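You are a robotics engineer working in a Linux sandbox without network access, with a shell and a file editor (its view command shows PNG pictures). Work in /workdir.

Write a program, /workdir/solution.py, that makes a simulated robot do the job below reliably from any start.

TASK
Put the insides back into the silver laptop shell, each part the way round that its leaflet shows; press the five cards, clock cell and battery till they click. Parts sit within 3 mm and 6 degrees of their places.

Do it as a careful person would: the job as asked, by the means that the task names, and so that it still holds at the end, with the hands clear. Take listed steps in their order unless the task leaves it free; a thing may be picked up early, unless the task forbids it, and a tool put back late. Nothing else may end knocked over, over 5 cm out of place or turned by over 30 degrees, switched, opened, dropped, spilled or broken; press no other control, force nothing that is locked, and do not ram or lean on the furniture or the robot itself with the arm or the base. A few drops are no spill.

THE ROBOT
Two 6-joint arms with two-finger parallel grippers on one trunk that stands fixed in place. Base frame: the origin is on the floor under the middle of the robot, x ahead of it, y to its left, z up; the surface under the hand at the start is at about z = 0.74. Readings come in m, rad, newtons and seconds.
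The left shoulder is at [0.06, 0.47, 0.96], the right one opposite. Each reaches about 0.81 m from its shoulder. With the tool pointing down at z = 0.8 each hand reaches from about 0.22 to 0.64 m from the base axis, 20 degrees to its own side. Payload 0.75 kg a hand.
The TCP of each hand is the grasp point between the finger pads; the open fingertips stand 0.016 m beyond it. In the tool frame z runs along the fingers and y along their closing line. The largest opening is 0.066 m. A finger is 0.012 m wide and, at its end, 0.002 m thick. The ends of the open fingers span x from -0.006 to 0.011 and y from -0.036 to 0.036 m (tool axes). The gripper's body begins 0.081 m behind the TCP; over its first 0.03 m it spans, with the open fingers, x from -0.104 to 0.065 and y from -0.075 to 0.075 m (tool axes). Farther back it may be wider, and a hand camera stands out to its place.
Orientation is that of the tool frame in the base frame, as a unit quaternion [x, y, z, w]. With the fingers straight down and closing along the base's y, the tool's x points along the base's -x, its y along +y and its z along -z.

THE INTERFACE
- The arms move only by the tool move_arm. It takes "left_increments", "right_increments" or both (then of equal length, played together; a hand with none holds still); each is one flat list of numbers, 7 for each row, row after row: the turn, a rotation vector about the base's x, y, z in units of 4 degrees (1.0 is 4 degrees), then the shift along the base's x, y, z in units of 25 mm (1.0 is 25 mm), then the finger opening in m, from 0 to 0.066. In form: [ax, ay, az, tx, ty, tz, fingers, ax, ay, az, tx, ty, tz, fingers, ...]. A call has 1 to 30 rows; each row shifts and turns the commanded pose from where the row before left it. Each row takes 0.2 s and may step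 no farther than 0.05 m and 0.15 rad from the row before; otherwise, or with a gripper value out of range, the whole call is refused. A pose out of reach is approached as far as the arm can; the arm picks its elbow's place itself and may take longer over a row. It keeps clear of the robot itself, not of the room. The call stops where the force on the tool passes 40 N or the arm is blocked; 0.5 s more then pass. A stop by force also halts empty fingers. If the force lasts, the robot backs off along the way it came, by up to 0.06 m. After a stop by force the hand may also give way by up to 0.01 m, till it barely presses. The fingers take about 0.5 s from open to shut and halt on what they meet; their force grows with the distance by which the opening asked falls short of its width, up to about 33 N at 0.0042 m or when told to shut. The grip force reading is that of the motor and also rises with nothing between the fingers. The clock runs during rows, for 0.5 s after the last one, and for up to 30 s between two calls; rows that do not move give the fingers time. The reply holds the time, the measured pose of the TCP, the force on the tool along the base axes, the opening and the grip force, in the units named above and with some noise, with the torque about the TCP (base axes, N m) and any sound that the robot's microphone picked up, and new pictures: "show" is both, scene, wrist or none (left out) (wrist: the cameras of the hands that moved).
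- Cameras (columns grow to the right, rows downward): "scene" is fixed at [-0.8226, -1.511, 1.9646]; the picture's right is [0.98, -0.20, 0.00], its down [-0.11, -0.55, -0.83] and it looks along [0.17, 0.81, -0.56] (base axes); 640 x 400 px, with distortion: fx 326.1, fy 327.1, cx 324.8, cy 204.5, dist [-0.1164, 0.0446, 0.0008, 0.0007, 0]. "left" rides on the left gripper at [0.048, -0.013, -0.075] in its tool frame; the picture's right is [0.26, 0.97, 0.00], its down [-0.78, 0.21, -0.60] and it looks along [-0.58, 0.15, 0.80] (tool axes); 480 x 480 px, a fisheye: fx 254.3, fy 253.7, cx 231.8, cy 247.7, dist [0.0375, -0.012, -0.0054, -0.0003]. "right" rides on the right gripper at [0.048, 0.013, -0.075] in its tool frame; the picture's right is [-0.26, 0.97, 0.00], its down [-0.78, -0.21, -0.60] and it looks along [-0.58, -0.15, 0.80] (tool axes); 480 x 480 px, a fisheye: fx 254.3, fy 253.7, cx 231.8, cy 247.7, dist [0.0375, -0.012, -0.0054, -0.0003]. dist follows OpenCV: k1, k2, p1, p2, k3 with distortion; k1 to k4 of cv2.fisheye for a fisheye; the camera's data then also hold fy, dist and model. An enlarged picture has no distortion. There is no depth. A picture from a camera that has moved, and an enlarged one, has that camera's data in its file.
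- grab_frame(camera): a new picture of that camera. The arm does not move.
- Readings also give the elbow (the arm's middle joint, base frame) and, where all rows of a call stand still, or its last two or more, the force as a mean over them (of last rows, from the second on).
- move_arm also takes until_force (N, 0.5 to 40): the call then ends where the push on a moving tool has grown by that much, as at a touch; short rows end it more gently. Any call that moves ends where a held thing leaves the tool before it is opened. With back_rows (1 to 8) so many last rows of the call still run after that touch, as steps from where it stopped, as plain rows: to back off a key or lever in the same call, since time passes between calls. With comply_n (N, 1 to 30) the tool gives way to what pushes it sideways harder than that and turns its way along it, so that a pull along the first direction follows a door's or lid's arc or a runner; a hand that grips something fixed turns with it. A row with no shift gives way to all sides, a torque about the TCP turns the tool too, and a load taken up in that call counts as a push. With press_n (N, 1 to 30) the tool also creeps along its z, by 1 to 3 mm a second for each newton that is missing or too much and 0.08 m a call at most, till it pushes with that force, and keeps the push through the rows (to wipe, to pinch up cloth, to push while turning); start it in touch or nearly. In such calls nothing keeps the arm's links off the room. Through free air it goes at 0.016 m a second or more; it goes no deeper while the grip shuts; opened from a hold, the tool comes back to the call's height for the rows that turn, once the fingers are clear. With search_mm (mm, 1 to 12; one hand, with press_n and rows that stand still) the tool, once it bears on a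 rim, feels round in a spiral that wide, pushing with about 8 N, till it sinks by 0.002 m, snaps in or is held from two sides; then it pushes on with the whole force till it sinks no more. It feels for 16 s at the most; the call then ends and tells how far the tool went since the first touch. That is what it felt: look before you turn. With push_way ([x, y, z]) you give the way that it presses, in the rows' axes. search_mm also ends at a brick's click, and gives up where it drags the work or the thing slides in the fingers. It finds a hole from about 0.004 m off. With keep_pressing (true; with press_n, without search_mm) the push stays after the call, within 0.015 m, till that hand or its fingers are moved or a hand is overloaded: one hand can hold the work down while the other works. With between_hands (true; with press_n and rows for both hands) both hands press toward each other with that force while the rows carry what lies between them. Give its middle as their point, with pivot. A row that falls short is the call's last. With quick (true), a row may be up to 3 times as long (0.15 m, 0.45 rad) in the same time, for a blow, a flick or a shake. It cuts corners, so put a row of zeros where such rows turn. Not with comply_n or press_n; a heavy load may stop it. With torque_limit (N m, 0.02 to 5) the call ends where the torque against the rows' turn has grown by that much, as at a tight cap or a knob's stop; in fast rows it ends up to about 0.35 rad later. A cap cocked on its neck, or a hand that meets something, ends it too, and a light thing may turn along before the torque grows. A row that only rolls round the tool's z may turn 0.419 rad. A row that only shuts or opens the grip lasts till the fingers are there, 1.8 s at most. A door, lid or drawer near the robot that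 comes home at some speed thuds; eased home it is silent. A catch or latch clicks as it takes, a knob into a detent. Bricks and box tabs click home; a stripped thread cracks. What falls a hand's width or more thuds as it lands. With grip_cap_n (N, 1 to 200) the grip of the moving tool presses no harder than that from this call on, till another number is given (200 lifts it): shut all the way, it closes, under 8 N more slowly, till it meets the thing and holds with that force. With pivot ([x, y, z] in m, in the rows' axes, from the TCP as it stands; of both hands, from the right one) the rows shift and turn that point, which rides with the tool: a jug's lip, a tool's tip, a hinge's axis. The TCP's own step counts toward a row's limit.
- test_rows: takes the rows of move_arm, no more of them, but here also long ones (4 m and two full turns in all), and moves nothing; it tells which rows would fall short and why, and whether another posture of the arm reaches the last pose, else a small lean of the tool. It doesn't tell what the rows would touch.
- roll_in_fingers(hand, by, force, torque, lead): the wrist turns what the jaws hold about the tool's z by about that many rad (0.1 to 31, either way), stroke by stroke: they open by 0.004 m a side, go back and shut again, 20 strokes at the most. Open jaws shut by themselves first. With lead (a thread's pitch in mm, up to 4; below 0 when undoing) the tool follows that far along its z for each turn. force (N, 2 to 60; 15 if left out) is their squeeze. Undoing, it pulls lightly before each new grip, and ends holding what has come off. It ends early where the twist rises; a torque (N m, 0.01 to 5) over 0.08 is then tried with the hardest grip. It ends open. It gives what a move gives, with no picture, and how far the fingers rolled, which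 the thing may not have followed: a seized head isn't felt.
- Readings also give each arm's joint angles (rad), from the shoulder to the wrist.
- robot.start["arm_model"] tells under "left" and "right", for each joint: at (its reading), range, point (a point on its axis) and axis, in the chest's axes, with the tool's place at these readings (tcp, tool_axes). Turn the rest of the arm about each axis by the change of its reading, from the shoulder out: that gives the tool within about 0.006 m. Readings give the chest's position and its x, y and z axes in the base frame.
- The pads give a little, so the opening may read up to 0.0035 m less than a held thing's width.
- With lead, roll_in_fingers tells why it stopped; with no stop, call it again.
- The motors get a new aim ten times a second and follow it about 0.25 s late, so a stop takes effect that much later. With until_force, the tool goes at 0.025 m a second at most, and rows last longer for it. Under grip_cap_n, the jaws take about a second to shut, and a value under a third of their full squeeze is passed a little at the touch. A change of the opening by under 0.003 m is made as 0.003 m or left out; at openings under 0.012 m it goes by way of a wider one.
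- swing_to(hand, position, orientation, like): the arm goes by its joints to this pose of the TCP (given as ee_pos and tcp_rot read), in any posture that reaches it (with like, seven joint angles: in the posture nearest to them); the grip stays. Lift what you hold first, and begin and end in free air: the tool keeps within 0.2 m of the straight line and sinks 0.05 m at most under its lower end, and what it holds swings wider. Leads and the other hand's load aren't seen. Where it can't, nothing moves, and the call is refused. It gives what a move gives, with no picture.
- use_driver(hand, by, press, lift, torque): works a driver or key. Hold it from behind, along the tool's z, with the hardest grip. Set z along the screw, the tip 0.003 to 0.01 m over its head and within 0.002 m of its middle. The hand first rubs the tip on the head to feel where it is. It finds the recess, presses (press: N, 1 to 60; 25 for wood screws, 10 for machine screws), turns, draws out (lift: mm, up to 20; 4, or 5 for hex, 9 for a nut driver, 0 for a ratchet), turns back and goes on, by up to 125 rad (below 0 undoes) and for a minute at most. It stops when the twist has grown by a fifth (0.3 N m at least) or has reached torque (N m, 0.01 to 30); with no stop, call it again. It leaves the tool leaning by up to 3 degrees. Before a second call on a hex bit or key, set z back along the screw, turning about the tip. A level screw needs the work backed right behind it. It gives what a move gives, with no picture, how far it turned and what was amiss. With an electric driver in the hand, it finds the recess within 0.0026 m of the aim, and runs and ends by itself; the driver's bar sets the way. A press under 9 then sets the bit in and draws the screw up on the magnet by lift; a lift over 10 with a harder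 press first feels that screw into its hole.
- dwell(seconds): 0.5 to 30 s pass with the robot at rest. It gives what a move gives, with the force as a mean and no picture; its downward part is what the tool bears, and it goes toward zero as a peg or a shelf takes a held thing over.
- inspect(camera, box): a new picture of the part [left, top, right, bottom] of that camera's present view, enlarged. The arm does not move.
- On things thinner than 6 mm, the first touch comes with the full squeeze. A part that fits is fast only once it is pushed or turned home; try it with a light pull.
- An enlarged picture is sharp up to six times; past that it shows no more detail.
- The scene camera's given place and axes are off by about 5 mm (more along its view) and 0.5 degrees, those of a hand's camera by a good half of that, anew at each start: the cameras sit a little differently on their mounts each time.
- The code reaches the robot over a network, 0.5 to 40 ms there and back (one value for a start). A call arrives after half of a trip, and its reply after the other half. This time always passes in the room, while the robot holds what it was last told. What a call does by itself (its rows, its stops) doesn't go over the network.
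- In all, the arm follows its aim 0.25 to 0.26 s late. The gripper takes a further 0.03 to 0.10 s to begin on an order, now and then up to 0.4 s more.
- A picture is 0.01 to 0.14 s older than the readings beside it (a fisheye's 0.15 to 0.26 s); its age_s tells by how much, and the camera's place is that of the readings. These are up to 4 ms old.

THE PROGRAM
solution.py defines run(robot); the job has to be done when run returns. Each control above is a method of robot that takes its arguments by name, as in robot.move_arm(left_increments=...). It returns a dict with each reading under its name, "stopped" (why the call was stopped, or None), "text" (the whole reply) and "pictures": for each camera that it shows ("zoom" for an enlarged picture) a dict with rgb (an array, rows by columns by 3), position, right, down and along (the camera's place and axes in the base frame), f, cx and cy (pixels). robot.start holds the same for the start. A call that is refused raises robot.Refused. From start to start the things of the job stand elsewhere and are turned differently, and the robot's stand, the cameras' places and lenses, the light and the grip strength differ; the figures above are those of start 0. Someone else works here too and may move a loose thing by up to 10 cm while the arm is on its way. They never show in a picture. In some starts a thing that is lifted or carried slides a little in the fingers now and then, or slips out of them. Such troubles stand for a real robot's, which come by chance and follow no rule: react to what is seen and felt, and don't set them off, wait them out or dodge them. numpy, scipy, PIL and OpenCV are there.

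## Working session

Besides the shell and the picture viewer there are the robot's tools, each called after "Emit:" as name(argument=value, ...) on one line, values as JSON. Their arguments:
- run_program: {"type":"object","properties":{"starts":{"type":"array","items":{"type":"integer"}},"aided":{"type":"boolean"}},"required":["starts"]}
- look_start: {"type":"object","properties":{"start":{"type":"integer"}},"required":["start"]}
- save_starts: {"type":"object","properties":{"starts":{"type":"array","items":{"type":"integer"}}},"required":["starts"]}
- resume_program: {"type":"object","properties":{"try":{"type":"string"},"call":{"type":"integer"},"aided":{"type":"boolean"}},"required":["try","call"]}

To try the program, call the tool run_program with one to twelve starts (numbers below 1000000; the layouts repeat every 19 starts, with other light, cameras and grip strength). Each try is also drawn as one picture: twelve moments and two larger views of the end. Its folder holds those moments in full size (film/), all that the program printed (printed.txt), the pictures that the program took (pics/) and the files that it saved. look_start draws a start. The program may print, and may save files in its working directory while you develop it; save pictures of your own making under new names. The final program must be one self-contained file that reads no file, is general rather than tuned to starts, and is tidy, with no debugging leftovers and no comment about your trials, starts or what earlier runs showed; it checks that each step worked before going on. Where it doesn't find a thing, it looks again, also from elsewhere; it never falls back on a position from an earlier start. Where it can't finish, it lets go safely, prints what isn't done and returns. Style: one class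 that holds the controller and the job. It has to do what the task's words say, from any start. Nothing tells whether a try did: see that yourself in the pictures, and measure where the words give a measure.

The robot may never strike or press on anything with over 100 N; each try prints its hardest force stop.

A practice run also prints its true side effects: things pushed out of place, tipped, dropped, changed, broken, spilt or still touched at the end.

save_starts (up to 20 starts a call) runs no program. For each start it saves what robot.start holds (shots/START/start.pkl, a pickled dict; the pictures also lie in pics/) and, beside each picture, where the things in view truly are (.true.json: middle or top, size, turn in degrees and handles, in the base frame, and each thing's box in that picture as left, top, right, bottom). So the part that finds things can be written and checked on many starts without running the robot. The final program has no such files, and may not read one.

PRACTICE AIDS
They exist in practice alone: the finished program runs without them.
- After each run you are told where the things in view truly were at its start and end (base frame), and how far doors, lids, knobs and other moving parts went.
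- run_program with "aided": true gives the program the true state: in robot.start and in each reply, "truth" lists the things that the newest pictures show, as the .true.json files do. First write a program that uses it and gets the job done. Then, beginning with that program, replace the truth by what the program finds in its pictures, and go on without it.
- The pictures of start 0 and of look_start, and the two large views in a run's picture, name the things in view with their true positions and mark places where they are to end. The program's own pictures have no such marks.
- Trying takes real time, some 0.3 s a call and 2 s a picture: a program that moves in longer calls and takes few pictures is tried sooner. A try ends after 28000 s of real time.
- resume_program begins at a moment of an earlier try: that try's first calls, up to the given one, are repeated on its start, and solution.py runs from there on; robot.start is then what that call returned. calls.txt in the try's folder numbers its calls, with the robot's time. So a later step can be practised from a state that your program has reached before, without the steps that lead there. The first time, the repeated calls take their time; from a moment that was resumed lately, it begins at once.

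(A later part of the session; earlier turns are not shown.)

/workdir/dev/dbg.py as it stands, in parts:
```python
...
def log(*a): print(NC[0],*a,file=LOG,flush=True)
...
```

```bash
cd /workdir; cat > dev/lg.sh <<'E'
# condensed log
grep -v -e '  fit ' -e '   lower' -e '   hop' -e ' > pick' -e ' > insert' -e '> spot' -e pinch -e STATE -e follow_shell -e 'put_down' -e 'heard: snap' -e 'SETBACK' "/workdir/runs/$1/log.txt" | grep -v -P 'route \S+ c[0-4]\.\d .*lean\S+ $' | cut -c1-${2:-130}
E
bash dev/lg.sh 048_start0 | awk '$1<2300' | grep -v -P '^\d+ +at ' | head -170
```

```text
0  > calibrate
45  > sweep
117    inspect blower True [-0.6 -0.4 0.2 | 0.4 0.1 0.0][-0.6 -0.4 0.0 | -0.0 0.0 0.1]
119    route jack c4.5 right w12 tip[-0.   0.3  7.5] lean12 RELAY [333.5 0.7 4.4 | -0.0 -0.0 6.1] 
128    route jack c4.2 right w12 tip[1.1 0.5 5.7] lean13 RELAY [333.5 0.7 4.4 | -0.0 -0.0 6.1] 
156    route jack c3.9 left w12 tip[-0.2  1.4  4.1] lean6 RELAY [371.8 236.1 0.4 | 0.0 -0.0 -173.9] 
196    inspect jack True [0.1 -0.2 1.3 | -0.4 0.4 -0.7][0.2 0.0 0.0 | -0.0 0.0 -0.7]
237    inspect board True [-0.6 -0.2 -0.8 | 0.7 0.1 0.2][-0.6 -0.2 -0.0 | -0.0 -0.0 0.2]
266    inspect chip True [0.1 -0.1 0.1 | 0.3 0.5 0.1][0.1 -0.1 0.0 | 0.0 -0.0 0.0]
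275    route pipe c4.4 left w8 tip[-11.6  27.3   9.7] lean25 RELAY [316.8 471.3 0.4 | -0.0 -0.0 6.0] 
324    inspect pipe True [1.4 -0.1 -2.1 | -0.4 -0.6 -0.0][1.3 0.2 0.0 | -0.0 -0.0 0.3]
326    route memory c8.4 right w30 tip[-0.   2.6  1.7] lean24 RELAY [381.3 -426.9 0.4 | -0.0 -0.0 6.0] 
336    route memory c7.7 right w30 tip[ 0.4  0.6 -0.1] lean24 RELAY [381.3 -426.9 0.4 | 0.0 -0.0 -174.0] 
373    inspect memory True [0.1 -0.2 1.3 | -0.6 -0.2 0.4][0.1 -0.2 0.0 | 0.0 -0.0 0.4]
379    press memory True
381    route memory c8.6 right w30 tip[-0.  -1.7  1.2] lean18 RELAY [287.1 -105.0 0.4 | -0.0 -0.0 6.0] 
390    route memory c8.0 right w30 tip[-0.4 -1.   0.9] lean17 RELAY [287.1 -105.0 0.4 | -0.0 -0.0 6.0] 
437    inspect memory True [0.0 -0.0 1.3 | -0.2 -0.4 -0.6][0.0 -0.0 0.0 | -0.0 0.0 -0.6]
441    press memory True
441  > sweep
495 LETGO RuntimeError: the board is not where it was
531 LETGO RuntimeError: the board is not where it was
566 LETGO RuntimeError: the board is not where it was
606 LETGO RuntimeError: the board is not where it was
665    inspect modem True [-0.4 0.1 2.1 | 1.5 -0.5 0.1][-0.4 0.1 0.0 | 0.0 -0.0 0.1]
669    press modem True
702    inspect radio True [-0.2 -3.3 0.6 | -0.2 1.1 0.0][-0.1 -0.3 0.0 | 0.0 -0.0 -0.0]
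706    press radio True
708    route storage c8.3 right w22 tip[0.  0.8 0.7] lean-12 RELAY [381.4 -426.8 0.4 | -0.0 -0.0 156.0] 
715    route storage c7.1 right w22 tip[-0.5 -0.8  0.2] lean-12 RELAY [381.4 -426.8 0.4 | -0.0 -0.0 156.0] 
758    inspect storage True [-0.3 0.3 1.1 | 0.7 -0.7 -0.5][-0.3 0.3 -0.0 | -0.0 -0.0 -0.5]
764    press storage True
766    route port c5.0 right w34 tip[4.9 0.  3. ] lean6 RELAY [331.2 20.4 4.4 | 0.0 -0.0 -174.0] 
774    route port c4.8 right w34 tip[4.6 0.3 3.3] lean7 RELAY [331.2 20.4 4.4 | 0.0 -0.0 -174.0] 
824    inspect port True [0.2 -0.4 -0.2 | -0.3 0.0 -0.1][0.2 -0.4 0.0 | -0.0 -0.0 -0.0]
826    route reader c5.8 right w33 tip[-6.9 -4.   5. ] lean30 RELAY [397.8 128.2 4.4 | -0.0 -0.0 36.1] 
834    route reader c5.3 right w33 tip[-8.5 -4.3  4.5] lean30 RELAY [397.8 128.2 4.4 | -0.0 -0.0 36.1] 
891    inspect reader True [0.5 0.2 -0.5 | -0.3 0.1 -0.0][0.5 0.2 0.0 | 0.0 0.0 -0.0]
891  > sweep
936    shove left 171.7 to [454.3 331.1 0.7 | -0.5 0.5 -95.9]
944    shove left 74.0 to [449.8 254.4 0.6 | -0.8 0.7 -83.9]
946  > stand_up caddy
960    route upright caddy c4.0 left w9 tip[ 0.  0. 48.] lean0 RELAY [334.2 -2.8 4.4 | -0.0 -0.0 5.7] 
969    route upright caddy c3.9 left w9 tip[-0.5 -0.8 47.9] lean-0 RELAY [332.2 17.1 4.4 | -0.0 -0.0 5.7] 
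986    route upright caddy c0.6 right w9 tip[-0.   0.1 48.5] lean6 
997    route upright caddy c0.3 right w9 tip[ 0.5 -0.3 47.8] lean5 
1010  > lay_down right
1015    inspect caddy True [-0.1 -0.1 -0.0 | -0.7 -0.2 0.3][-0.1 -0.1 0.0 | -0.0 0.0 0.3]
1022    shove right 31.3 to [399.7 -225.8 -0.4 | 0.1 -0.1 95.6]
1024  > stand_up drive
1037    route upright drive c3.9 right w13 tip[ -0.    0.1 104.5] lean6 RELAY [333.2 4.6 4.4 | -0.0 -0.0 5.1] 
1047    route upright drive c3.7 right w13 tip[ -0.1   0.2 104.2] lean7 RELAY [333.2 4.6 4.4 | -0.0 -0.0 5.1] 
1062    route upright drive c0.4 left w13 tip[ -0.   -0.1 104.5] lean6 
1074    route upright drive c0.2 left w13 tip[ -0.4   0.5 103.4] lean6 
1096  > lay_down left
1101    inspect drive False [-22.1 -0.2 -0.8 | 0.2 0.5 -0.2][-22.1 -0.2 -0.8 | 0.2 0.5 -0.2]
1103  > nudge drive
1108    shove left 24.4 to [411.9 150.1 3.0 | 0.7 0.3 -85.1]
1110    inspect drive True [-0.5 0.1 -0.9 | 0.2 0.4 -0.3][-0.5 0.1 0.0 | -0.0 -0.0 -0.3]
1125    route speaker cinf left w24 tip[ 0.1 -1.2  3.5] lean30 
1168    TEXT right hand out of reach, approached as far as the arm can: row 1 (row 1: the arm would meet the robot's body; short b
1169    TEXT right hand out of reach, approached as far as the arm can: row 1 (row 1: the arm would meet the robot's body; short b
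1170    TEXT right hand out of reach, approached as far as the arm can: row 1 (row 1: the arm would meet the robot's body; short b
1171    TEXT right hand out of reach, approached as far as the arm can: row 1 (row 1: the arm would meet the robot's body; short b
1172    TEXT right hand out of reach, approached as far as the arm can: row 1 (row 1: the arm would meet the robot's body; short b
1173    TEXT right hand out of reach, approached as far as the arm can: row 1 (row 1: the arm would meet the robot's body; short b
1174    TEXT right hand out of reach, approached as far as the arm can: row 1 (row 1: the arm would meet the robot's body; short b
1175    TEXT right hand out of reach, approached as far as the arm can: row 1 (row 1: the arm would meet the robot's body; short b
1176    TEXT right hand out of reach, approached as far as the arm can: row 1 (row 1: the arm would meet the robot's body; short b
1177    TEXT right hand out of reach, approached as far as the arm can: row 1 (row 1: the arm would meet the robot's body; short b
1178    TEXT right hand out of reach, approached as far as the arm can: row 1 (row 1: the arm would meet the robot's body; short b
1179    TEXT right hand out of reach, approached as far as the arm can: row 1 (row 1: the arm would meet the robot's body; short b
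1180    TEXT right hand out of reach, approached as far as the arm can: row 1 (row 1: the arm would meet the robot's body; short b
1181    TEXT right hand out of reach, approached as far as the arm can: row 1 (row 1: the arm would meet the robot's body; short b
1182    TEXT right hand out of reach, approached as far as the arm can: row 1 (row 1: the arm would meet the robot's body; short b
1183    TEXT right hand out of reach, approached as far as the arm can: row 1 (row 1: the arm would meet the robot's body; short b
1184    TEXT right hand out of reach, approached as far as the arm can: row 1 (row 1: the arm would meet the robot's body; short b
1185    TEXT right hand out of reach, approached as far as the arm can: row 1 (row 1: the arm would meet the robot's body; short b
1186    TEXT right hand out of reach, approached as far as the arm can: row 1 (row 1: the arm would meet the robot's body; short b
1187    TEXT right hand out of reach, approached as far as the arm can: row 1 (row 1: the arm would meet the robot's body; short b
1188    TEXT right hand out of reach, approached as far as the arm can: row 1 (row 1: the arm would meet the robot's body; short b
1189    TEXT right hand out of reach, approached as far as the arm can: row 1 (row 1: the arm would meet the robot's body; short b
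1190    TEXT right hand out of reach, approached as far as the arm can: row 1 (row 1: the arm would meet the robot's body; short b
1191    TEXT right hand out of reach, approached as far as the arm can: row 1 (row 1: the arm would meet the robot's body; short b
1192    TEXT right hand out of reach, approached as far as the arm can: row 1 (row 1: the arm would meet the robot's body; short b
1193    TEXT right hand out of reach, approached as far as the arm can: row 1 (row 1: the arm would meet the robot's body; short b
1194    TEXT right hand out of reach, approached as far as the arm can: row 1 (row 1: the arm would meet the robot's body; short b
1195    TEXT right hand out of reach, approached as far as the arm can: row 1 (row 1: the arm would meet the robot's body; short b
1196    TEXT right hand out of reach, approached as far as the arm can: row 1 (row 1: the arm would meet the robot's body; short b
1197    TEXT right hand out of reach, approached as far as the arm can: row 1 (row 1: the arm would meet the robot's body; short b
1198    TEXT right hand out of reach, approached as far as the arm can: row 1 (row 1: the arm would meet the robot's body; short b
1199    TEXT right hand out of reach, approached as far as the arm can: row 1 (row 1: the arm would meet the robot's body; short b
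1200    TEXT right hand out of reach, approached as far as the arm can: row 1 (row 1: the arm would meet the robot's body; short b
1201    TEXT right hand out of reach, approached as far as the arm can: row 1 (row 1: the arm would meet the robot's body; short b
1202    TEXT right hand out of reach, approached as far as the arm can: row 1 (row 1: the arm would meet the robot's body; short b
1203    TEXT right hand out of reach, approached as far as the arm can: row 1 (row 1: the arm would meet the robot's body; short b
1204    TEXT right hand out of reach, approached as far as the arm can: row 1 (row 1: the arm would meet the robot's body; short b
1205    TEXT right hand out of reach, approached as far as the arm can: row 1 (row 1: the arm would meet the robot's body; short b
1206    TEXT right hand out of reach, approached as far as the arm can: row 1 (row 1: the arm would meet the robot's body; short b
1207    TEXT right hand out of reach, approached as far as the arm can: row 1 (row 1: the arm would meet the robot's body; short b
1208    TEXT right hand out of reach, approached as far as the arm can: row 4 (row 4: the arm would meet the robot's body; short b
1209    TEXT right hand out of reach, approached as far as the arm can: row 1 (row 1: the arm would meet the robot's body; short b
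1210    TEXT right hand out of reach, approached as far as the arm can: row 1 (row 1: the arm would meet the robot's body; short b
1211    TEXT right hand out of reach, approached as far as the arm can: row 1 (row 1: the arm would meet the robot's body; short b
1212    TEXT right hand out of reach, approached as far as the arm can: row 1 (row 1: the arm would meet the robot's body; short b
1213    TEXT right hand out of reach, approached as far as the arm can: row 1 (row 1: the arm would meet the robot's body; short b
1214    TEXT right hand out of reach, approached as far as the arm can: row 1 (row 1: the arm would meet the robot's body; short b
1215    TEXT right hand out of reach, approached as far as the arm can: row 1 (row 1: the arm would meet the robot's body; short b
1216    TEXT right hand out of reach, approached as far as the arm can: row 1 (row 1: the arm would meet the robot's body; short b
1217    TEXT right hand out of reach, approached as far as the arm can: row 1 (row 1: the arm would meet the robot's body; short b
1218    TEXT right hand out of reach, approached as far as the arm can: row 1 (row 1: the arm would meet the robot's body; short b
1219    TEXT right hand out of reach, approached as far as the arm can: row 1 (row 1: the arm would meet the robot's body; short b
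1220    TEXT right hand out of reach, approached as far as the arm can: row 1 (row 1: the arm would meet the robot's body; short b
1221    TEXT right hand out of reach, approached as far as the arm can: row 1 (row 1: the arm would meet the robot's body; short b
1222    TEXT right hand out of reach, approached as far as the arm can: row 1 (row 1: the arm would meet the robot's body; short b
1223    TEXT right hand out of reach, approached as far as the arm can: row 1 (row 1: the arm would meet the robot's body; short b
1224    TEXT right hand out of reach, approached as far as the arm can: row 1 (row 1: the arm would meet the robot's body; short b
1225    TEXT right hand out of reach, approached as far as the arm can: row 1 (row 1: the arm would meet the robot's body; short b
1226    TEXT right hand out of reach, approached as far as the arm can: row 1 (row 1: the arm would meet the robot's body; short b
1227    TEXT right hand out of reach, approached as far as the arm can: row 1 (row 1: the arm would meet the robot's body; short b
1228    TEXT right hand out of reach, approached as far as the arm can: row 1 (row 1: the arm would meet the robot's body; short b
1229    TEXT right hand out of reach, approached as far as the arm can: row 1 (row 1: the arm would meet the robot's body; short b
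1230    TEXT right hand out of reach, approached as far as the arm can: row 1 (row 1: the arm would meet the robot's body; short b
1231    TEXT right hand out of reach, approached as far as the arm can: row 1 (row 1: the arm would meet the robot's body; short b
1232    TEXT right hand out of reach, approached as far as the arm can: row 1 (row 1: the arm would meet the robot's body; short b
1233    TEXT right hand out of reach, approached as far as the arm can: row 1 (row 1: the arm would meet the robot's body; short b
1234    TEXT right hand out of reach, approached as far as the arm can: row 1 (row 1: the arm would meet the robot's body; short b
1235    TEXT right hand out of reach, approached as far as the arm can: row 1 (row 1: the arm would meet the robot's body; short b
1236    TEXT right hand out of reach, approached as far as the arm can: row 1 (row 1: the arm would meet the robot's body; short b
1237    TEXT right hand out of reach, approached as far as the arm can: row 1 (row 1: the arm would meet the robot's body; short b
1238    TEXT right hand out of reach, approached as far as the arm can: row 1 (row 1: the arm would meet the robot's body; short b
1239    TEXT right hand out of reach, approached as far as the arm can: row 1 (row 1: the arm would meet the robot's body; short b
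1240    TEXT right hand out of reach, approached as far as the arm can: row 1 (row 1: the arm would meet the robot's body; short b
1241    TEXT right hand out of reach, approached as far as the arm can: row 1 (row 1: the arm would meet the robot's body; short b
1242    TEXT right hand out of reach, approached as far as the arm can: row 1 (row 1: the arm would meet the robot's body; short b
1243    TEXT right hand out of reach, approached as far as the arm can: row 1 (row 1: the arm would meet the robot's body; short b
1244    TEXT right hand out of reach, approached as far as the arm can: row 1 (row 1: the arm would meet the robot's body; short b
1245    TEXT right hand out of reach, approached as far as the arm can: row 1 (row 1: the arm would meet the robot's body; short b
1246    TEXT right hand out of reach, approached as far as the arm can: row 1 (row 1: the arm would meet the robot's body; short b
1247    TEXT right hand out of reach, approached as far as the arm can: row 1 (row 1: the arm would meet the robot's body; short b
1248    TEXT right hand out of reach, approached as far as the arm can: row 1 (row 1: the arm would meet the robot's body; short b
1255    inspect speaker False [14.0 -4.7 21.7 | -9.3 -2.5 173.3][15.6 -7.6 21.4 | -9.1 -2.4 177.8]
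1259  > sweep
1297    route speaker c4.4 left w24 tip[0.  0.3 5. ] lean-12 RELAY [335.0 -15.0 4.4 | 0.0 -0.0 -175.0] 
1309    route speaker c4.2 left w24 tip[0.1 0.  3.1] lean-12 RELAY [335.0 -15.0 4.4 | 0.0 -0.0 -175.0] 
1337 LETGO RuntimeError: the shell is not where it was
1471    inspect speaker False [-0.3 3.3 14.4 | -2.9 3.1 -179.7][-0.7 1.1 13.6 | -1.8 -0.6 -179.9]
1475  > sweep
1511 LETGO RuntimeError: it was not found
1513  > sweep
1549 LETGO RuntimeError: it was not found
1551  > sweep
1588 LETGO RuntimeError: it was not found
1590  > sweep
1627 LETGO RuntimeError: it was not found
1629  > sweep
1666 LETGO RuntimeError: it was not found
1668  > sweep
1705 LETGO RuntimeError: it was not found
1707  > sweep
1744 LETGO RuntimeError: it was not found
1748    route battery c5.4 left w44 tip[-89.5  -0.   11.5] lean24 RELAY [579.0 214.5 0.9 | 0.1 -0.3 -75.2] TOW
1803    inspect battery False [-0.7 0.5 3.2 | 0.7 -0.2 -0.1][-0.7 0.5 3.2 | 0.7 -0.2 -0.1]
1818 LETGO RuntimeError: the shell is not where it was
1832    inspect battery False [-0.9 0.5 3.9 | -0.8 0.0 0.0][-0.9 0.5 3.9 | -0.8 0.0 0.0]
1866    inspect battery False [-1.0 0.0 2.9 | -0.8 0.3 -0.1][-1.0 0.0 2.9 | -0.8 0.3 -0.1]
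1901    inspect battery True [-0.9 -0.1 2.7 | -0.9 -0.3 0.0][-0.8 -0.3 0.0 | -0.0 0.0 -0.0]
1907    press battery True
1914    route hinge c4.4 left w6 tip[12.  -0.5 27. ] lean24 RELAY [287.7 -128.6 0.4 | -0.0 -0.0 4.9] 
1926    route hinge c3.8 left w6 tip[12.4 -1.1 24.6] lean25 RELAY [287.7 -128.6 0.4 | -0.0 -0.0 4.9] 
```

```bash
cd /workdir; awk '$1>=1110 && $1<=1170' runs/048_start0/log.txt | cut -c1-330 | head -70; grep -h "out of reach" runs/048_start*/log.txt | cut -d' ' -f2- | sed 's/[0-9]\+/N/g' | sort | uniq -c | sort -rn | head; for s in 0 1 5 7; do grep -c "out of reach" runs/048_start$s/log.txt; done
```

```text
1110      fit shell q0.88 n143 [0.2 -0.1 -0.1 | -0.0 -0.0 0.0] z0.4
1110      fit drive q0.97 n389 [-0.5 0.0 -1.2 | 0.0 -0.0 -0.3] z-741.2
1110      fit drive q0.97 n392 [-2.7 0.4 0.4 | -0.1 -0.2 -0.2] z-740.9
1110    inspect drive True [-0.5 0.1 -0.9 | 0.2 0.4 -0.3][-0.5 0.1 0.0 | -0.0 -0.0 -0.3]
1110 STATE speaker t=2076 cpu=190
1113   at [627.2 -97.0 -0.5 | 2.7 2.4 -66.0] ([0.588, 0.287, 0.746], -88.0, 0) ([0.616, -0.101, 0.746], -66.0, 0)
1113    route speaker c1.4 right w24 tip[-0.   0.6  6.5] lean30 
1113  > pick speaker
1116      fit speaker q0.93 n421 [0.5 -0.7 0.1 | 0.1 0.7 0.1] z-0.5
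1118    lower h -1.9 miss [ 2.5  1.9  1.9 -1.4] bear 3.2/5.6
1119    hop miss [-1.6 -1.7 -4.1 -6. ]
1122    lower h 0.2 miss [-0.1 -0.1 -0.2  0.7] bear 2.8/5.6
1123    pinch gap 23.6 F 12.6
1125      fit speaker q0.81 n245 [0.2 0.5 1.2 | -0.3 -4.1 -0.1] z17.4
1125    route speaker cinf left w24 tip[ 0.1 -1.2  3.5] lean30 
1125  > put_down right
1141    lower h 1.4 miss [-0.8 -0.7 -1.4 -1. ] bear 5.6/5.4
1144 STATE speaker t=2137 cpu=195
1147   at [627.9 -96.1 0.8 | 1.6 1.5 -65.8] ([0.588, 0.287, 0.746], -88.0, 0) ([0.616, -0.1, 0.746], -66.0, 0)
1147    route speaker c1.5 right w24 tip[-0.   0.6  6.5] lean30 
1147  > pick speaker
1150      fit speaker q0.88 n327 [0.8 -0.9 -0.5 | -0.1 -0.8 -0.1] z0.3
1156    lower h -2.8 miss [ 1.2  0.1  2.8 -0.1] bear 1.3/5.2
1157    hop miss [ 0.9 -0.5 -0.8 -1.7]
1160    lower h -0.3 miss [ 0.  -0.1  0.3 -4.4] bear 2.6/5.2
1161    pinch gap 23.2 F 12.9
1163      fit speaker q0.99 n282 [-0.4 -0.2 -0.0 | -0.4 0.2 0.1] z18.7
1163    route speaker c0.5 right w24 tip[0.3 1.7 6.9] lean31 
1163  > insert right
1165      fit speaker q0.75 n179 [-0.1 -0.0 -0.6 | 0.8 -0.8 -0.6] z37.7
1165      fit speaker q0.32 n85 [0.8 -0.6 1.0 | 0.9 0.3 -0.0] z39.3
1165      fit speaker q0.81 n178 [2.9 -0.2 -0.0 | 0.4 -1.3 -0.7] z38.3
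1165      fit speaker q0.84 n176 [-0.3 -1.9 -1.5 | 4.7 -0.3 -1.3] z36.8
1165      fit speaker q0.73 n177 [0.3 2.5 0.2 | -0.3 -2.3 -0.3] z38.5
1166      fit shell q0.77 n91 [0.6 0.5 -0.2 | -0.0 0.1 -0.2] z0.2
1168    TEXT right hand out of reach, approached as far as the arm can: row 1 (row 1: the arm would meet the robot's body; short by 0.012 m and 0.035 rad)
1169    TEXT right hand out of reach, approached as far as the arm can: row 1 (row 1: the arm would meet the robot's body; short by 0.014 m and 0.052 rad)
1170    TEXT right hand out of reach, approached as far as the arm can: row 1 (row 1: the arm would meet the robot's body; short by 0.013 m and 0.052 rad)
     82    TEXT right hand out of reach, approached as far as the arm can: row N (row N: the arm would meet the robot's body; short by N.N m and N.N rad)
81
0
0
1
```

```bash
cd /workdir; cat >> dev/lg.sh <<'E'
E
sed -i 's/| cut -c1/| awk '"'"'{k=$0; sub(\/^[0-9]+\/,"",k); gsub(\/[0-9]\/,"",k); if(k!=l || $0!~\/TEXT\/) print; l=k}'"'"' | cut -c1/' dev/lg.sh; bash dev/lg.sh 048_start5 | grep -v -P '^\d+ +at ' | grep -v -e 'inspect.*True' -e 'press.*True' -e RELAY | head -70; bash dev/lg.sh 048_start7 | grep -v -P '^\d+ +at ' | grep -v -e 'inspect.*True' -e 'press.*True' -e RELAY | head -70
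```

```text
0  > calibrate
44  > sweep
385  > sweep
459    inspect cell False [0.3 -1.2 55.1 | -0.3 1.0 -60.0][4.2 -1.7 1.1 | -0.0 0.4 -60.0]
706  > sweep
750    shove left 81.6 to [427.7 354.8 0.2 | -0.6 0.4 -89.8]
757    shove left 135.5 to [417.1 218.2 0.5 | -0.5 0.4 -92.0]
759  > stand_up caddy
772    route upright caddy c0.4 left w9 tip[-0.  -0.1 48.5] lean6 
782    route upright caddy c0.2 left w9 tip[ 0.4 -2.2 49. ] lean5 
801  > lay_down left
808    inspect caddy False [-2.4 -0.1 3.3 | 0.0 4.4 -0.1][-2.5 -0.1 3.2 | 0.1 4.4 -0.1]
810  > nudge caddy
816    shove left 4.4 to [358.6 136.3 8.2 | 3.5 4.5 -92.2]
828    shove right 152.5 to [335.5 -451.5 -0.2 | 0.0 0.1 -15.3]
839    shove right 43.9 to [283.7 -483.3 -0.6 | 0.3 0.1 -46.7]
847    shove right 202.6 to [302.7 -327.2 -0.6 | 0.4 0.5 55.7]
858    shove right 41.2 to [283.7 -331.8 -0.3 | -0.1 -0.1 37.9]
865    shove right 119.7 to [337.7 -253.9 -0.3 | 0.3 -0.2 87.9]
867  > stand_up drive
879    route upright drive c0.4 right w13 tip[ -0.    0.1 104.5] lean6 
889    route upright drive c0.2 right w13 tip[ -0.2  -1.2 104.7] lean6 
904  > lay_down right
909    inspect drive False [-26.3 0.2 -0.9 | 0.2 0.3 -0.7][-26.3 0.2 -0.9 | 0.2 0.3 -0.7]
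911  > nudge drive
916    shove right 28.6 to [416.3 -122.8 3.4 | -0.0 0.2 86.8]
1039    inspect speaker False [-0.8 -4.4 2.8 | -0.9 -2.3 -179.4][-0.7 -4.0 2.3 | -0.6 0.8 -179.4]
1120 LETGO RuntimeError: the fingers missed it
1271  > review
1278    inspect pipe False [1.6 -1.8 -0.6 | 0.2 -0.6 -0.5][1.6 -1.8 -0.8 | 0.3 -0.4 -0.5]
1304  > sweep
1340  > sweep
1376 LETGO RuntimeError: it was not found
1378  > sweep
1415 LETGO RuntimeError: it was not found
1417  > sweep
1454 LETGO RuntimeError: it was not found
1456  > sweep
1493 LETGO RuntimeError: it was not found
1495  > sweep
1532 LETGO RuntimeError: it was not found
1534  > sweep
1570 LETGO RuntimeError: it was not found
1572  > sweep
1608 LETGO RuntimeError: it was not found
1610  > sweep
1646 LETGO RuntimeError: it was not found
1650  > review
1671  > sweep
1708  > sweep
1744 LETGO RuntimeError: it was not found
1746  > sweep
1783 LETGO RuntimeError: it was not found
1785  > sweep
1822 LETGO RuntimeError: it was not found
1824  > sweep
1861 LETGO RuntimeError: it was not found
1863  > sweep
1900 LETGO RuntimeError: it was not found
1902  > sweep
1938 LETGO RuntimeError: it was not found
1940  > sweep
1976 LETGO RuntimeError: it was not found
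1978  > sweep
2014 LETGO RuntimeError: it was not found
2016  > review
2041 LETGO NoneType: None
0  > calibrate
44  > sweep
395    STOPPED stopped in row 15 (right hand): the held thing left the tool; the commanded pose is now the measured one
395 LETGO RuntimeError: it slipped out of the fingers
412 LETGO RuntimeError: the fingers missed it
427    STOPPED stopped in row 5 (right hand): the held thing left the tool; the commanded pose is now the measured one
427 LETGO RuntimeError: it slipped out of the fingers
442    route memory cinf left w30 tip[-0.2 -0.1  4.1] lean40 
534    STOPPED stopped in row 13 (right hand): the held thing left the tool; the commanded pose is now the measured one
534 LETGO RuntimeError: it slipped out of the fingers
573    STOPPED stopped in row 29 (right hand): the held thing left the tool; the commanded pose is now the measured one
573 LETGO RuntimeError: it slipped out of the fingers
626    STOPPED stopped in row 5 (left hand): the held thing left the tool; the commanded pose is now the measured one
626 LETGO RuntimeError: it slipped out of the fingers
879    STOPPED stopped in row 4 (right hand): the held thing left the tool; the commanded pose is now the measured one
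882  > sweep
925    shove left 158.1 to [333.1 363.7 -0.5 | -0.3 0.2 -60.3]
936    shove left 118.9 to [391.1 263.0 -0.9 | -0.3 0.5 -89.7]
938  > stand_up caddy
950    route upright caddy c0.4 left w9 tip[-0.  -0.1 48.5] lean6 
962    route upright caddy c0.2 left w9 tip[-0.5 -2.  47.3] lean6 
979  > lay_down left
992    shove right 65.4 to [268.6 -270.2 -1.4 | -0.0 0.1 143.6]
1000    shove right 28.9 to [253.0 -264.2 -1.0 | -0.6 0.4 163.9]
1008    shove right 36.2 to [267.5 -239.9 -1.5 | -0.1 0.4 153.5]
1012    TEXT right hand out of reach, approached as far as the arm can: row 1 (row 1: the arm would meet the robot's body; short b
1016    shove right 104.7 to [321.1 -301.7 -1.4 | 0.0 0.1 95.5]
1023    shove right 98.8 to [330.9 -210.2 -1.3 | 0.1 -0.0 90.4]
1025  > stand_up drive
1037    route upright drive c0.4 right w13 tip[ -0.    0.1 104.5] lean6 
1046    route upright drive c0.2 right w13 tip[ -0.2  -0.6 104.1] lean8 
1066  > lay_down right
1071    inspect drive False [-18.6 0.0 -1.1 | 0.0 0.4 -0.5][-18.6 0.0 -1.1 | 0.0 0.4 -0.5]
1073  > nudge drive
1078    shove right 20.8 to [391.7 -74.3 2.4 | -0.1 0.3 89.4]
1314  > review
1340    inspect hinge False [-0.2 -6.6 -1.3 | -1.3 0.8 -0.1][-0.0 -0.5 0.0 | 0.0 0.0 -0.8]
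1342  > sweep
1379  > sweep
1415 LETGO RuntimeError: it was not found
1417  > sweep
1453 LETGO RuntimeError: it was not found
1455  > sweep
1491 LETGO RuntimeError: it was not found
1493  > sweep
1529 LETGO RuntimeError: it was not found
1531  > review
1537    inspect pipe False [1.4 -1.4 -1.5 | -0.3 0.2 0.1][1.4 -1.3 -1.1 | 0.0 -0.3 0.2]
1554  > sweep
1590  > sweep
1626 LETGO RuntimeError: it was not found
1628  > sweep
1665 LETGO RuntimeError: it was not found
1667  > sweep
1704 LETGO RuntimeError: it was not found
1706  > sweep
1743 LETGO RuntimeError: it was not found
1745  > sweep
1782 LETGO RuntimeError: it was not found
1784  > sweep
1820 LETGO RuntimeError: it was not found
1822  > sweep
1858 LETGO RuntimeError: it was not found
1860  > sweep
1896 LETGO RuntimeError: it was not found
1898  > review
1917 LETGO NoneType: None
```

```bash
cd /workdir; cat dev/t30.py; cat dev/sf.py | head -40; awk '$1>=441 && $1<=535' runs/048_start0/log.txt | grep -v spot | cut -c1-200 | head -60
```

```text
import re
def run(robot):
    a=LaptopAssembler(robot)
    def test(hand,tip):
        q=a.solve(hand,tip)
        if leeway(q)<0: return None
        tool=tip@inverse(TIP);now=forward(hand,a.joints(hand))[0];q0=a.joints(hand);rows=[]
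        mid=shifted(tool,(.12,0,.05));qm=backward(hand,mid)
        if np.isnan(qm).any(): return None
        for T in [forward(hand,q0+(qm-q0)*s)[0] for s in (.25,.5,.75,1)]+[shifted(tool,(.12,0,0)),tool]:
            d=difference(T,now);rows+=[*d[3:]/4/DEG,*d[:3]/.025,.03];now=T
        t=robot.test_rows(**{hand+'_increments':[float(x) for x in rows]})['text']
        m=re.search(r'row 6: ([^;]*); short by ([\d.]+)',t)
        return (m.group(1)[-12:],float(m.group(2))) if m else (t[:60],0)
    for hand,y in(('right',-.114),('left',.22),('right',-.35),('left',0.)):
        for lean in(0,24):
            o=[]
            for h in range(0,360,45):
                tip=pose((.13,y,.75),tool_axes(h*DEG,lean*DEG));r=test(hand,tip)
                if r: o.append('%d:%s tip%.3f body%.3f'%(h,r[0][:12],.13+r[1],apply(tip,BODY)[:,0].min()+r[1]))
            print(hand,y,lean,*o,sep='\n   ')
exec(open('dev/sw.py').read())
def unpack(d): rgb,m=d['image'];return SimpleNamespace(**{**d,'image':np.dstack([tones(rgb),m.astype(np.float32)])})
def loadfit(r,n):
    n,_,j=str(n).partition('.');fs=sorted(glob.glob('%s/fit%04d_*.pkl'%(r,int(n))),key=lambda f:int(f.split('_')[-1][:-4]))
    N,k,V,solids,guess,P,doubt,error=pickle.load(open(fs[int(j or 0)],'rb'));return SimpleNamespace(kind=k,views=[unpack(v) for v in V],solids=solids,guess=guess,pose=P,doubt=doubt,error=error)
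def lastrun(s=None): return sorted(glob.glob('runs/*_start%s'%(s or '*')))[-1]
if __name__=='__main__':
    r=sys.argv[1] if '/' in sys.argv[1] else lastrun(sys.argv[1].strip('-'));ims=[];lb=[]
    for n in sys.argv[2:]:
        f=loadfit(r,n.strip('cr'))
        for v in f.views: ims.append(overlay(v,[(f.solids,f.pose)],crop='c' in n,raw='r' in n));lb.append(n+f.kind)
    sheet(ims,cols=min(4,len(ims)),size=400 if len(ims)>3 else 480,labels=lb)
441    press memory True
441 STATE cell t=828 cpu=87
441  > sweep
481   at [572.9 -354.6 14.2 | 0.0 0.0 0.0]
481    route cell c1.5 right w20 tip[1.5 2.7 2.8] lean30 
481  > pick cell
483      fit cell q1.00 n196 [-0.1 0.1 0.2 | 0.0 -0.1 0.0] z14.4
487    lower h -0.5 miss [ 0.5 -0.   0.5 -0.5] bear 2.8/5.8
488    pinch gap 19.2 F 5.0
490      fit cell q0.96 n111 [0.5 1.0 0.4 | 0.5 -0.5 -0.0] z33.3
490    route cell c1.2 right w20 tip[1.1 1.7 1.8] lean29 
490  > insert right
494      fit cell q0.92 n108 [-0.0 0.2 -0.1 | 0.0 -0.2 0.0] z41.3
495      fit board q0.38 n64 [-0.7 -3.7 -0.1 | -0.0 -0.0 -0.1] z8.1
495      fit board q0.37 n64 [-0.7 -3.7 -0.2 | 0.0 0.0 -0.2] z8.0
495   SETBACK in register the board is not where it was
495   SETBACK in insert the board is not where it was
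495 LETGO RuntimeError: the board is not where it was
495  > put_down right
510    lower h -1.4 miss [-0.6  0.4  1.4  3.9] bear 6.2/5.8
513  > follow_shell
515      fit shell q0.94 n138 [0.2 0.1 -0.6 | -0.0 -0.0 -0.0] z-0.2
515 STATE cell t=982 cpu=111
517   at [572.3 -354.2 14.3 | 0.1 0.2 -0.2]
517    route cell c1.5 right w20 tip[1.5 2.7 2.8] lean30 
517  > pick cell
519      fit cell q1.00 n196 [0.2 0.2 -0.0 | 0.0 -0.1 0.0] z14.3
522    lower h -0.1 miss [ 0.5 -0.1  0.1 -2.9] bear 3.6/5.8
523    pinch gap 19.2 F 5.2
525      fit cell q0.98 n118 [-0.4 -0.1 -0.2 | 0.1 -0.8 0.0] z32.8
525    route cell c1.0 right w20 tip[2.2 3.1 2.7] lean30 
525  > insert right
530      fit cell q0.82 n104 [0.1 0.1 0.1 | -0.0 -0.4 -0.0] z41.0
531      fit board q0.38 n70 [-0.9 -4.0 -0.1 | -0.0 0.0 -0.1] z8.2
531      fit board q0.40 n72 [-0.9 -4.1 -0.3 | -0.0 0.0 -0.1] z8.0
531   SETBACK in register the board is not where it was
531   SETBACK in insert the board is not where it was
531 LETGO RuntimeError: the board is not where it was
531  > put_down right
```

```bash
cd /workdir; python3 dev/sf.py runs/048_start0 495 495r 531r; cp /tmp/a.png /tmp/b.png; awk '$1>=640 && $1<=705' runs/048_start0/log.txt | grep -e 'fit board' -e inspect | cut -c1-200
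```

```text
646      fit board q0.86 n157 [-0.0 0.0 -0.4 | -0.1 -0.0 -0.2] z7.8
665      fit board q0.86 n252 [-0.2 1.2 -0.1 | -0.0 0.0 -0.2] z8.1
665    inspect modem True [-0.4 0.1 2.1 | 1.5 -0.5 0.1][-0.4 0.1 0.0 | 0.0 -0.0 0.1]
683      fit board q0.77 n180 [0.0 -0.8 -0.3 | -0.0 0.0 0.3] z7.9
702      fit board q0.84 n281 [-0.4 -0.9 -0.6 | -0.0 -0.0 0.0] z7.6
702    inspect radio True [-0.2 -3.3 0.6 | -0.2 1.1 0.0][-0.1 -0.3 0.0 | 0.0 -0.0 -0.0]
```

View /tmp/b.png

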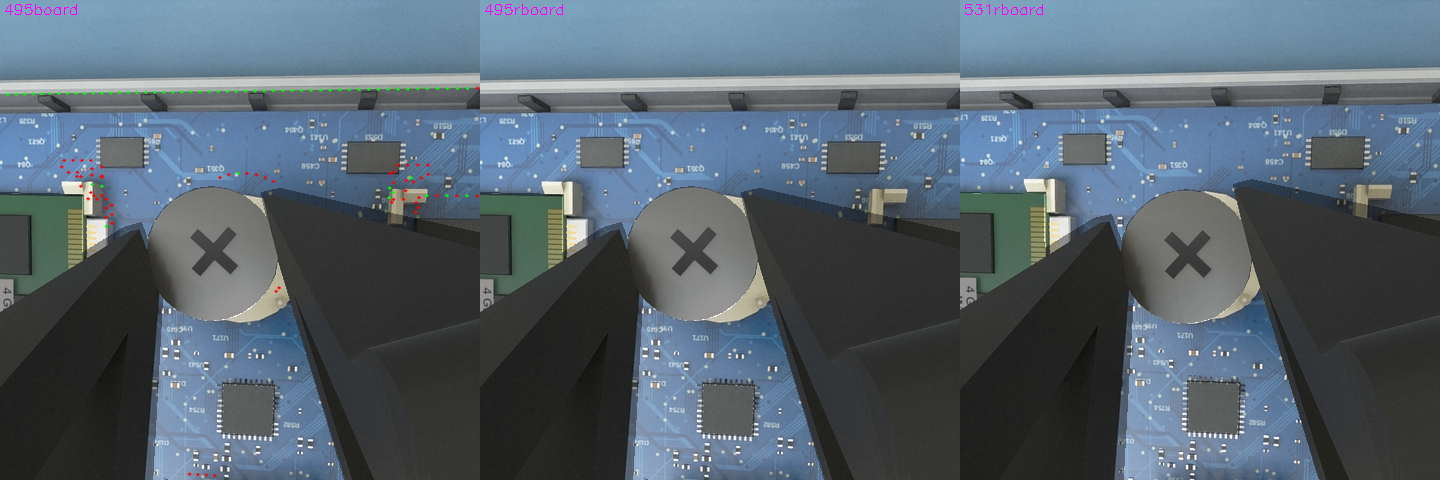

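```bash
cd /workdir; awk '$1>=1271 && $1<=1304' runs/048_start5/log.txt | cut -c1-150 | head -60;  awk '$1>=1330 && $1<=1342' runs/048_start7/log.txt | cut -c1-150;  awk '$1>=1650 && $1<=1672' runs/048_start5/log.txt | cut -c1-150 | tail -22
```

```text
1271      fit shell q0.69 n133 [-0.1 0.1 -0.3 | 0.0 0.0 -0.0] z0.6
1271      fit hinge q0.86 n280 [0.1 -1.1 0.5 | 0.0 0.5 -2.0] z-739.5
1271      fit hinge q0.83 n276 [-0.3 -2.0 -0.3 | -0.3 2.3 -1.8] z-739.4
1271    inspect hinge True [0.1 -1.1 0.6 | 0.1 1.9 -1.9][0.1 -1.1 0.0 | 0.0 0.0 -2.0]
1271  > review
1273      fit shell q0.82 n181 [-0.5 0.3 -0.4 | 0.0 -0.0 -0.2] z0.5
1273      fit jack q0.95 n120 [-0.1 0.0 1.1 | 0.5 -0.1 0.1] z-738.9
1273      fit jack q0.95 n120 [-0.2 -0.4 1.1 | 0.8 -0.2 0.4] z-738.9
1273    inspect jack True [-0.0 0.1 1.1 | 0.8 -0.2 0.0][-0.1 0.0 0.0 | 0.0 -0.0 0.1]
1276      fit board q0.79 n231 [-0.1 -1.1 -0.3 | -0.0 0.0 0.1] z8.3
1276      fit pipe q0.74 n242 [1.3 -1.6 -1.8 | -0.3 -0.6 -0.1] z-741.8
1276      fit pipe q0.74 n242 [0.6 -1.0 -1.9 | -0.4 -0.4 -0.0] z-741.9
1276      fit pipe q0.73 n241 [-2.7 -1.1 -1.4 | -0.5 -0.2 -0.1] z-741.4
1276      fit pipe q0.73 n241 [4.1 -0.9 -2.1 | -0.6 -0.4 0.0] z-742.1
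1276      fit pipe q0.74 n243 [0.6 -4.3 -1.9 | -0.1 -0.5 0.1] z-741.9
1276      fit pipe q0.74 n244 [0.8 2.4 -1.5 | -0.7 -0.4 -0.1] z-741.5
1278      fit board q0.70 n146 [-0.3 -0.3 -0.3 | 0.0 0.0 0.2] z8.4
1278      fit pipe q0.69 n492 [1.6 -1.7 -0.3 | 0.0 -0.9 -0.2] z-740.3
1278      fit pipe q0.69 n498 [0.3 -0.1 1.1 | 0.7 0.0 -0.3] z-740.8
1278      fit pipe q0.70 n502 [-3.1 -0.2 1.4 | 0.7 -0.2 -0.4] z-740.5
1278      fit pipe q0.69 n498 [3.7 -0.0 0.8 | 0.7 0.2 -0.3] z-741.0
1278      fit pipe q0.70 n499 [0.3 -3.5 1.1 | 0.7 0.2 -0.2] z-740.8
1278      fit pipe q0.70 n498 [0.4 3.3 1.2 | 0.6 -0.1 -0.4] z-740.6
1278    inspect pipe False [1.6 -1.8 -0.6 | 0.2 -0.6 -0.5][1.6 -1.8 -0.8 | 0.3 -0.4 -0.5]
1281      fit shell q0.74 n130 [-0.1 -0.3 -0.4 | 0.0 0.0 0.1] z0.4
1281      fit port q0.90 n325 [-0.0 -0.2 0.5 | 0.0 0.5 0.0] z-739.5
1281      fit port q0.89 n323 [-0.3 0.2 0.4 | -0.0 0.7 -0.1] z-739.6
1281    inspect port True [-0.0 -0.2 0.4 | -0.0 0.7 0.0][-0.0 -0.2 0.0 | -0.0 0.0 0.0]
1283      fit shell q0.89 n157 [0.1 -0.2 -0.6 | 0.0 0.0 0.0] z0.2
1283      fit reader q0.96 n461 [0.1 -0.2 -0.2 | 0.0 0.4 -0.2] z-740.2
1283      fit reader q0.96 n461 [-0.2 0.2 -0.2 | 0.2 0.6 -0.0] z-740.2
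1283    inspect reader True [0.2 -0.2 -0.2 | 0.2 0.6 -0.2][0.1 -0.2 0.0 | -0.0 0.0 -0.2]
1286      fit shell q0.97 n111 [-0.4 0.5 -0.4 | 0.0 -0.0 0.0] z0.4
1286      fit caddy q1.00 n180 [0.2 -0.5 0.4 | -0.8 0.6 -0.1] z-739.6
1286      fit caddy q1.00 n180 [0.1 -0.3 0.4 | -0.8 0.6 -0.0] z-739.6
1286    inspect caddy True [0.2 -0.5 0.4 | -0.8 0.6 -0.1][0.2 -0.5 0.0 | -0.0 -0.0 -0.1]
1289      fit shell q0.85 n63 [0.1 -0.9 -0.5 | 0.0 0.0 -0.0] z0.4
1289      fit drive q0.97 n428 [-1.0 0.1 -0.3 | -0.1 0.8 0.1] z-740.3
1289      fit drive q0.97 n428 [-0.4 -0.1 -0.3 | -0.2 0.8 -0.1] z-740.3
1289    inspect drive True [-1.0 0.1 -0.3 | -0.2 0.8 0.2][-1.0 0.1 0.0 | 0.0 0.0 0.1]
1292      fit shell q0.81 n109 [-0.4 0.1 -0.7 | -0.0 0.0 0.1] z0.1
1292      fit speaker q0.99 n126 [-0.3 0.1 0.9 | 0.3 0.3 0.5] z-739.1
1292      fit speaker q1.00 n127 [-0.2 0.1 0.9 | 0.3 0.4 -0.0] z-739.1
1292    inspect speaker True [0.3 -0.1 0.9 | 0.6 -0.5 -179.5][0.3 -0.1 0.0 | 0.0 -0.0 -179.5]
1295      fit shell q0.56 n126 [0.8 -0.0 -0.6 | 0.0 -0.0 -0.2] z0.2
1295      fit speaker q0.92 n122 [-0.3 -0.2 1.4 | 0.2 0.3 0.0] z-738.6
1295      fit speaker q0.92 n122 [0.0 -0.4 1.4 | 0.3 0.3 0.1] z-738.6
1295    inspect speaker True [-0.3 -0.2 1.4 | 0.3 0.3 0.0][-0.3 -0.2 0.0 | -0.0 -0.0 0.0]
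1298      fit shell q0.81 n151 [-0.5 -0.6 -0.3 | -0.0 -0.0 0.0] z0.5
1298      fit hinge q0.89 n286 [-0.4 -0.6 -0.1 | 0.2 0.4 -0.4] z-740.1
1298      fit hinge q0.89 n285 [0.0 -0.0 -0.1 | 0.2 0.4 0.0] z-740.1
1298    inspect hinge True [-0.4 -0.6 -0.1 | 0.2 0.4 -0.4][-0.4 -0.6 0.0 | -0.0 -0.0 -0.4]
1300      fit shell q0.63 n159 [1.1 1.4 -2.9 | 0.1 -0.1 0.1] z-2.0
1300      fit hinge q0.84 n253 [-0.3 -1.8 2.9 | -0.3 0.3 -2.2] z-737.1
1300      fit hinge q0.83 n250 [-0.4 -0.6 2.9 | -0.3 0.4 -0.2] z-737.1
1304      fit shell q0.50 n160 [-0.6 0.7 0.0 | 0.1 -0.0 -0.1] z0.9
1304      fit shell q0.49 n158 [-0.6 0.7 -0.1 | 0.1 -0.0 -0.0] z0.7
1304   SETBACK in register the shell is not where it was
1304   SETBACK in inspect the shell is not where it was
1304  > sweep
1330      fit shell q0.84 n82 [-0.4 0.2 -0.0 | 0.0 0.0 -0.1] z-0.2
1330      fit drive q0.98 n388 [-0.2 0.1 -1.0 | 0.1 -0.2 -0.0] z-741.0
1330      fit drive q0.98 n388 [0.1 -0.1 -1.0 | 0.1 -0.2 0.1] z-741.0
1330    inspect drive True [-0.2 0.1 -1.0 | 0.1 -0.2 -0.0][-0.2 0.1 0.0 | 0.0 0.0 -0.0]
1332      fit shell q0.78 n109 [-0.6 -0.9 -0.5 | 0.0 -0.0 0.2] z-0.6
1332      fit speaker q0.92 n134 [-0.3 -0.3 1.5 | 0.6 0.0 -0.2] z-738.5
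1332      fit speaker q0.93 n134 [0.1 0.0 1.5 | 0.5 0.2 -0.1] z-738.5
1332    inspect speaker True [-0.4 -0.3 1.5 | 0.5 0.2 -0.2][-0.4 -0.3 0.0 | -0.0 -0.0 -0.2]
1335      fit shell q0.54 n93 [1.0 0.1 -0.5 | 0.0 0.0 -0.1] z-0.6
1335      fit speaker q1.00 n123 [0.5 -0.0 1.6 | 0.1 -0.2 0.1] z-738.4
1335      fit speaker q1.00 n123 [0.1 -0.3 1.6 | 0.1 -0.3 0.1] z-738.4
1335    inspect speaker True [0.5 -0.0 1.6 | 0.1 -0.3 0.1][0.5 -0.0 0.0 | 0.0 0.0 0.1]
1338      fit shell q0.82 n159 [-1.1 -0.4 -0.1 | -0.0 -0.0 -0.1] z-0.3
1338      fit hinge q0.33 n122 [-0.1 -0.1 -0.3 | -2.2 0.4 0.0] z-740.3
1338      fit hinge q0.25 n96 [4.9 -4.7 1.9 | 0.2 -1.7 0.9] z-738.1
1338      fit hinge q0.29 n124 [-3.5 0.4 -0.2 | -0.5 1.7 0.7] z-740.2
1338      fit hinge q0.20 n80 [-2.6 -2.0 0.6 | -1.2 0.6 1.8] z-739.4
1338      fit hinge q0.31 n120 [-0.0 -3.0 0.4 | -1.0 0.3 0.7] z-739.6
1338      fit hinge q0.25 n99 [0.0 1.4 0.1 | 1.3 0.4 0.7] z-739.9
1340      fit shell q0.75 n136 [0.1 -0.0 -0.1 | -0.0 0.0 0.1] z-0.3
1340      fit hinge q0.17 n175 [-1.4 -5.6 1.7 | -1.9 -0.7 0.2] z-738.3
1340      fit hinge q0.18 n198 [-2.7 -4.8 2.5 | -1.7 0.7 0.4] z-737.5
1340      fit hinge q0.19 n185 [2.0 0.4 -2.0 | 0.0 -1.6 0.7] z-742.0
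1340      fit hinge q0.23 n219 [1.6 0.7 -0.1 | -0.0 0.3 1.1] z-740.1
1340      fit hinge q0.29 n303 [-0.2 -3.2 -1.8 | 0.7 0.8 0.7] z-741.8
1340      fit hinge q0.20 n220 [-0.1 -2.6 -1.3 | -1.3 0.8 0.7] z-741.3
1340    inspect hinge False [-0.2 -6.6 -1.3 | -1.3 0.8 -0.1][-0.0 -0.5 0.0 | 0.0 0.0 -0.8]
1342      fit shell q0.72 n140 [0.6 0.1 -0.1 | 0.0 0.0 0.1] z-0.2
1342      fit hinge q0.85 n283 [-0.5 0.5 -0.0 | -0.0 1.3 0.0] z-740.0
1342      fit hinge q0.85 n283 [-0.0 0.2 -0.0 | -0.0 1.3 -0.1] z-740.0
1342    inspect hinge True [-0.5 0.5 -0.0 | -0.0 1.3 0.0][-0.5 0.5 0.0 | -0.0 -0.0 0.0]
1342  > sweep
1656   SETBACK in inspect the shell is not where it was
1659      fit shell q0.38 n47 [-1.3 1.2 0.0 | 0.0 0.0 0.6] z0.9
1659      fit shell q0.50 n49 [-1.4 1.1 -0.1 | 0.0 0.0 1.5] z0.8
1659   SETBACK in register the shell is not where it was
1659   SETBACK in inspect the shell is not where it was
1662      fit shell q0.33 n42 [-0.3 1.3 0.5 | 0.0 -0.0 -0.2] z1.3
1662      fit shell q0.31 n44 [-0.8 2.6 0.2 | -0.0 0.0 -0.8] z1.0
1662   SETBACK in register the shell is not where it was
1662   SETBACK in inspect the shell is not where it was
1665      fit shell q0.77 n110 [-0.2 1.7 -0.4 | -0.0 -0.1 1.4] z0.5
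1665      fit speaker q1.00 n126 [-0.0 -0.0 1.1 | -0.0 -0.1 0.6] z-738.9
1665      fit speaker q0.99 n125 [0.3 -0.1 1.1 | -0.0 0.0 0.1] z-738.9
1665    inspect speaker True [0.0 0.0 1.1 | 0.0 0.0 -179.4][0.0 0.0 -0.0 | -0.0 0.0 -179.4]
1668      fit shell q0.53 n169 [0.0 0.4 0.9 | -0.0 -0.0 0.0] z1.7
1668      fit speaker q0.93 n123 [0.4 0.2 0.3 | 0.4 -0.2 -0.0] z-739.7
1668      fit speaker q0.93 n123 [0.6 0.4 0.3 | 0.3 -0.1 -0.0] z-739.7
1668    inspect speaker True [0.4 0.2 0.3 | 0.3 -0.1 -0.0][0.4 0.2 -0.0 | 0.0 0.0 -0.0]
1671      fit shell q0.77 n153 [0.0 -0.3 -0.2 | -0.0 -0.0 0.0] z0.7
1671      fit hinge q0.91 n296 [-0.4 -0.7 -0.4 | 0.2 0.4 -0.4] z-740.4
1671      fit hinge q0.91 n296 [-0.0 -0.0 -0.4 | 0.1 0.4 -0.0] z-740.4
1671    inspect hinge True [-0.4 -0.7 -0.4 | 0.2 0.4 -0.4][-0.4 -0.7 0.0 | -0.0 -0.0 -0.4]
1671  > sweep
```

```bash
cd /workdir; python3 dev/sf.py runs/048_start7 1338 1338.1 1340 1340.1; cp /tmp/a.png /tmp/b.png;  python3 dev/sf.py runs/048_start5 1295 1300 1304 1276.1
```

```text
(no output)
```

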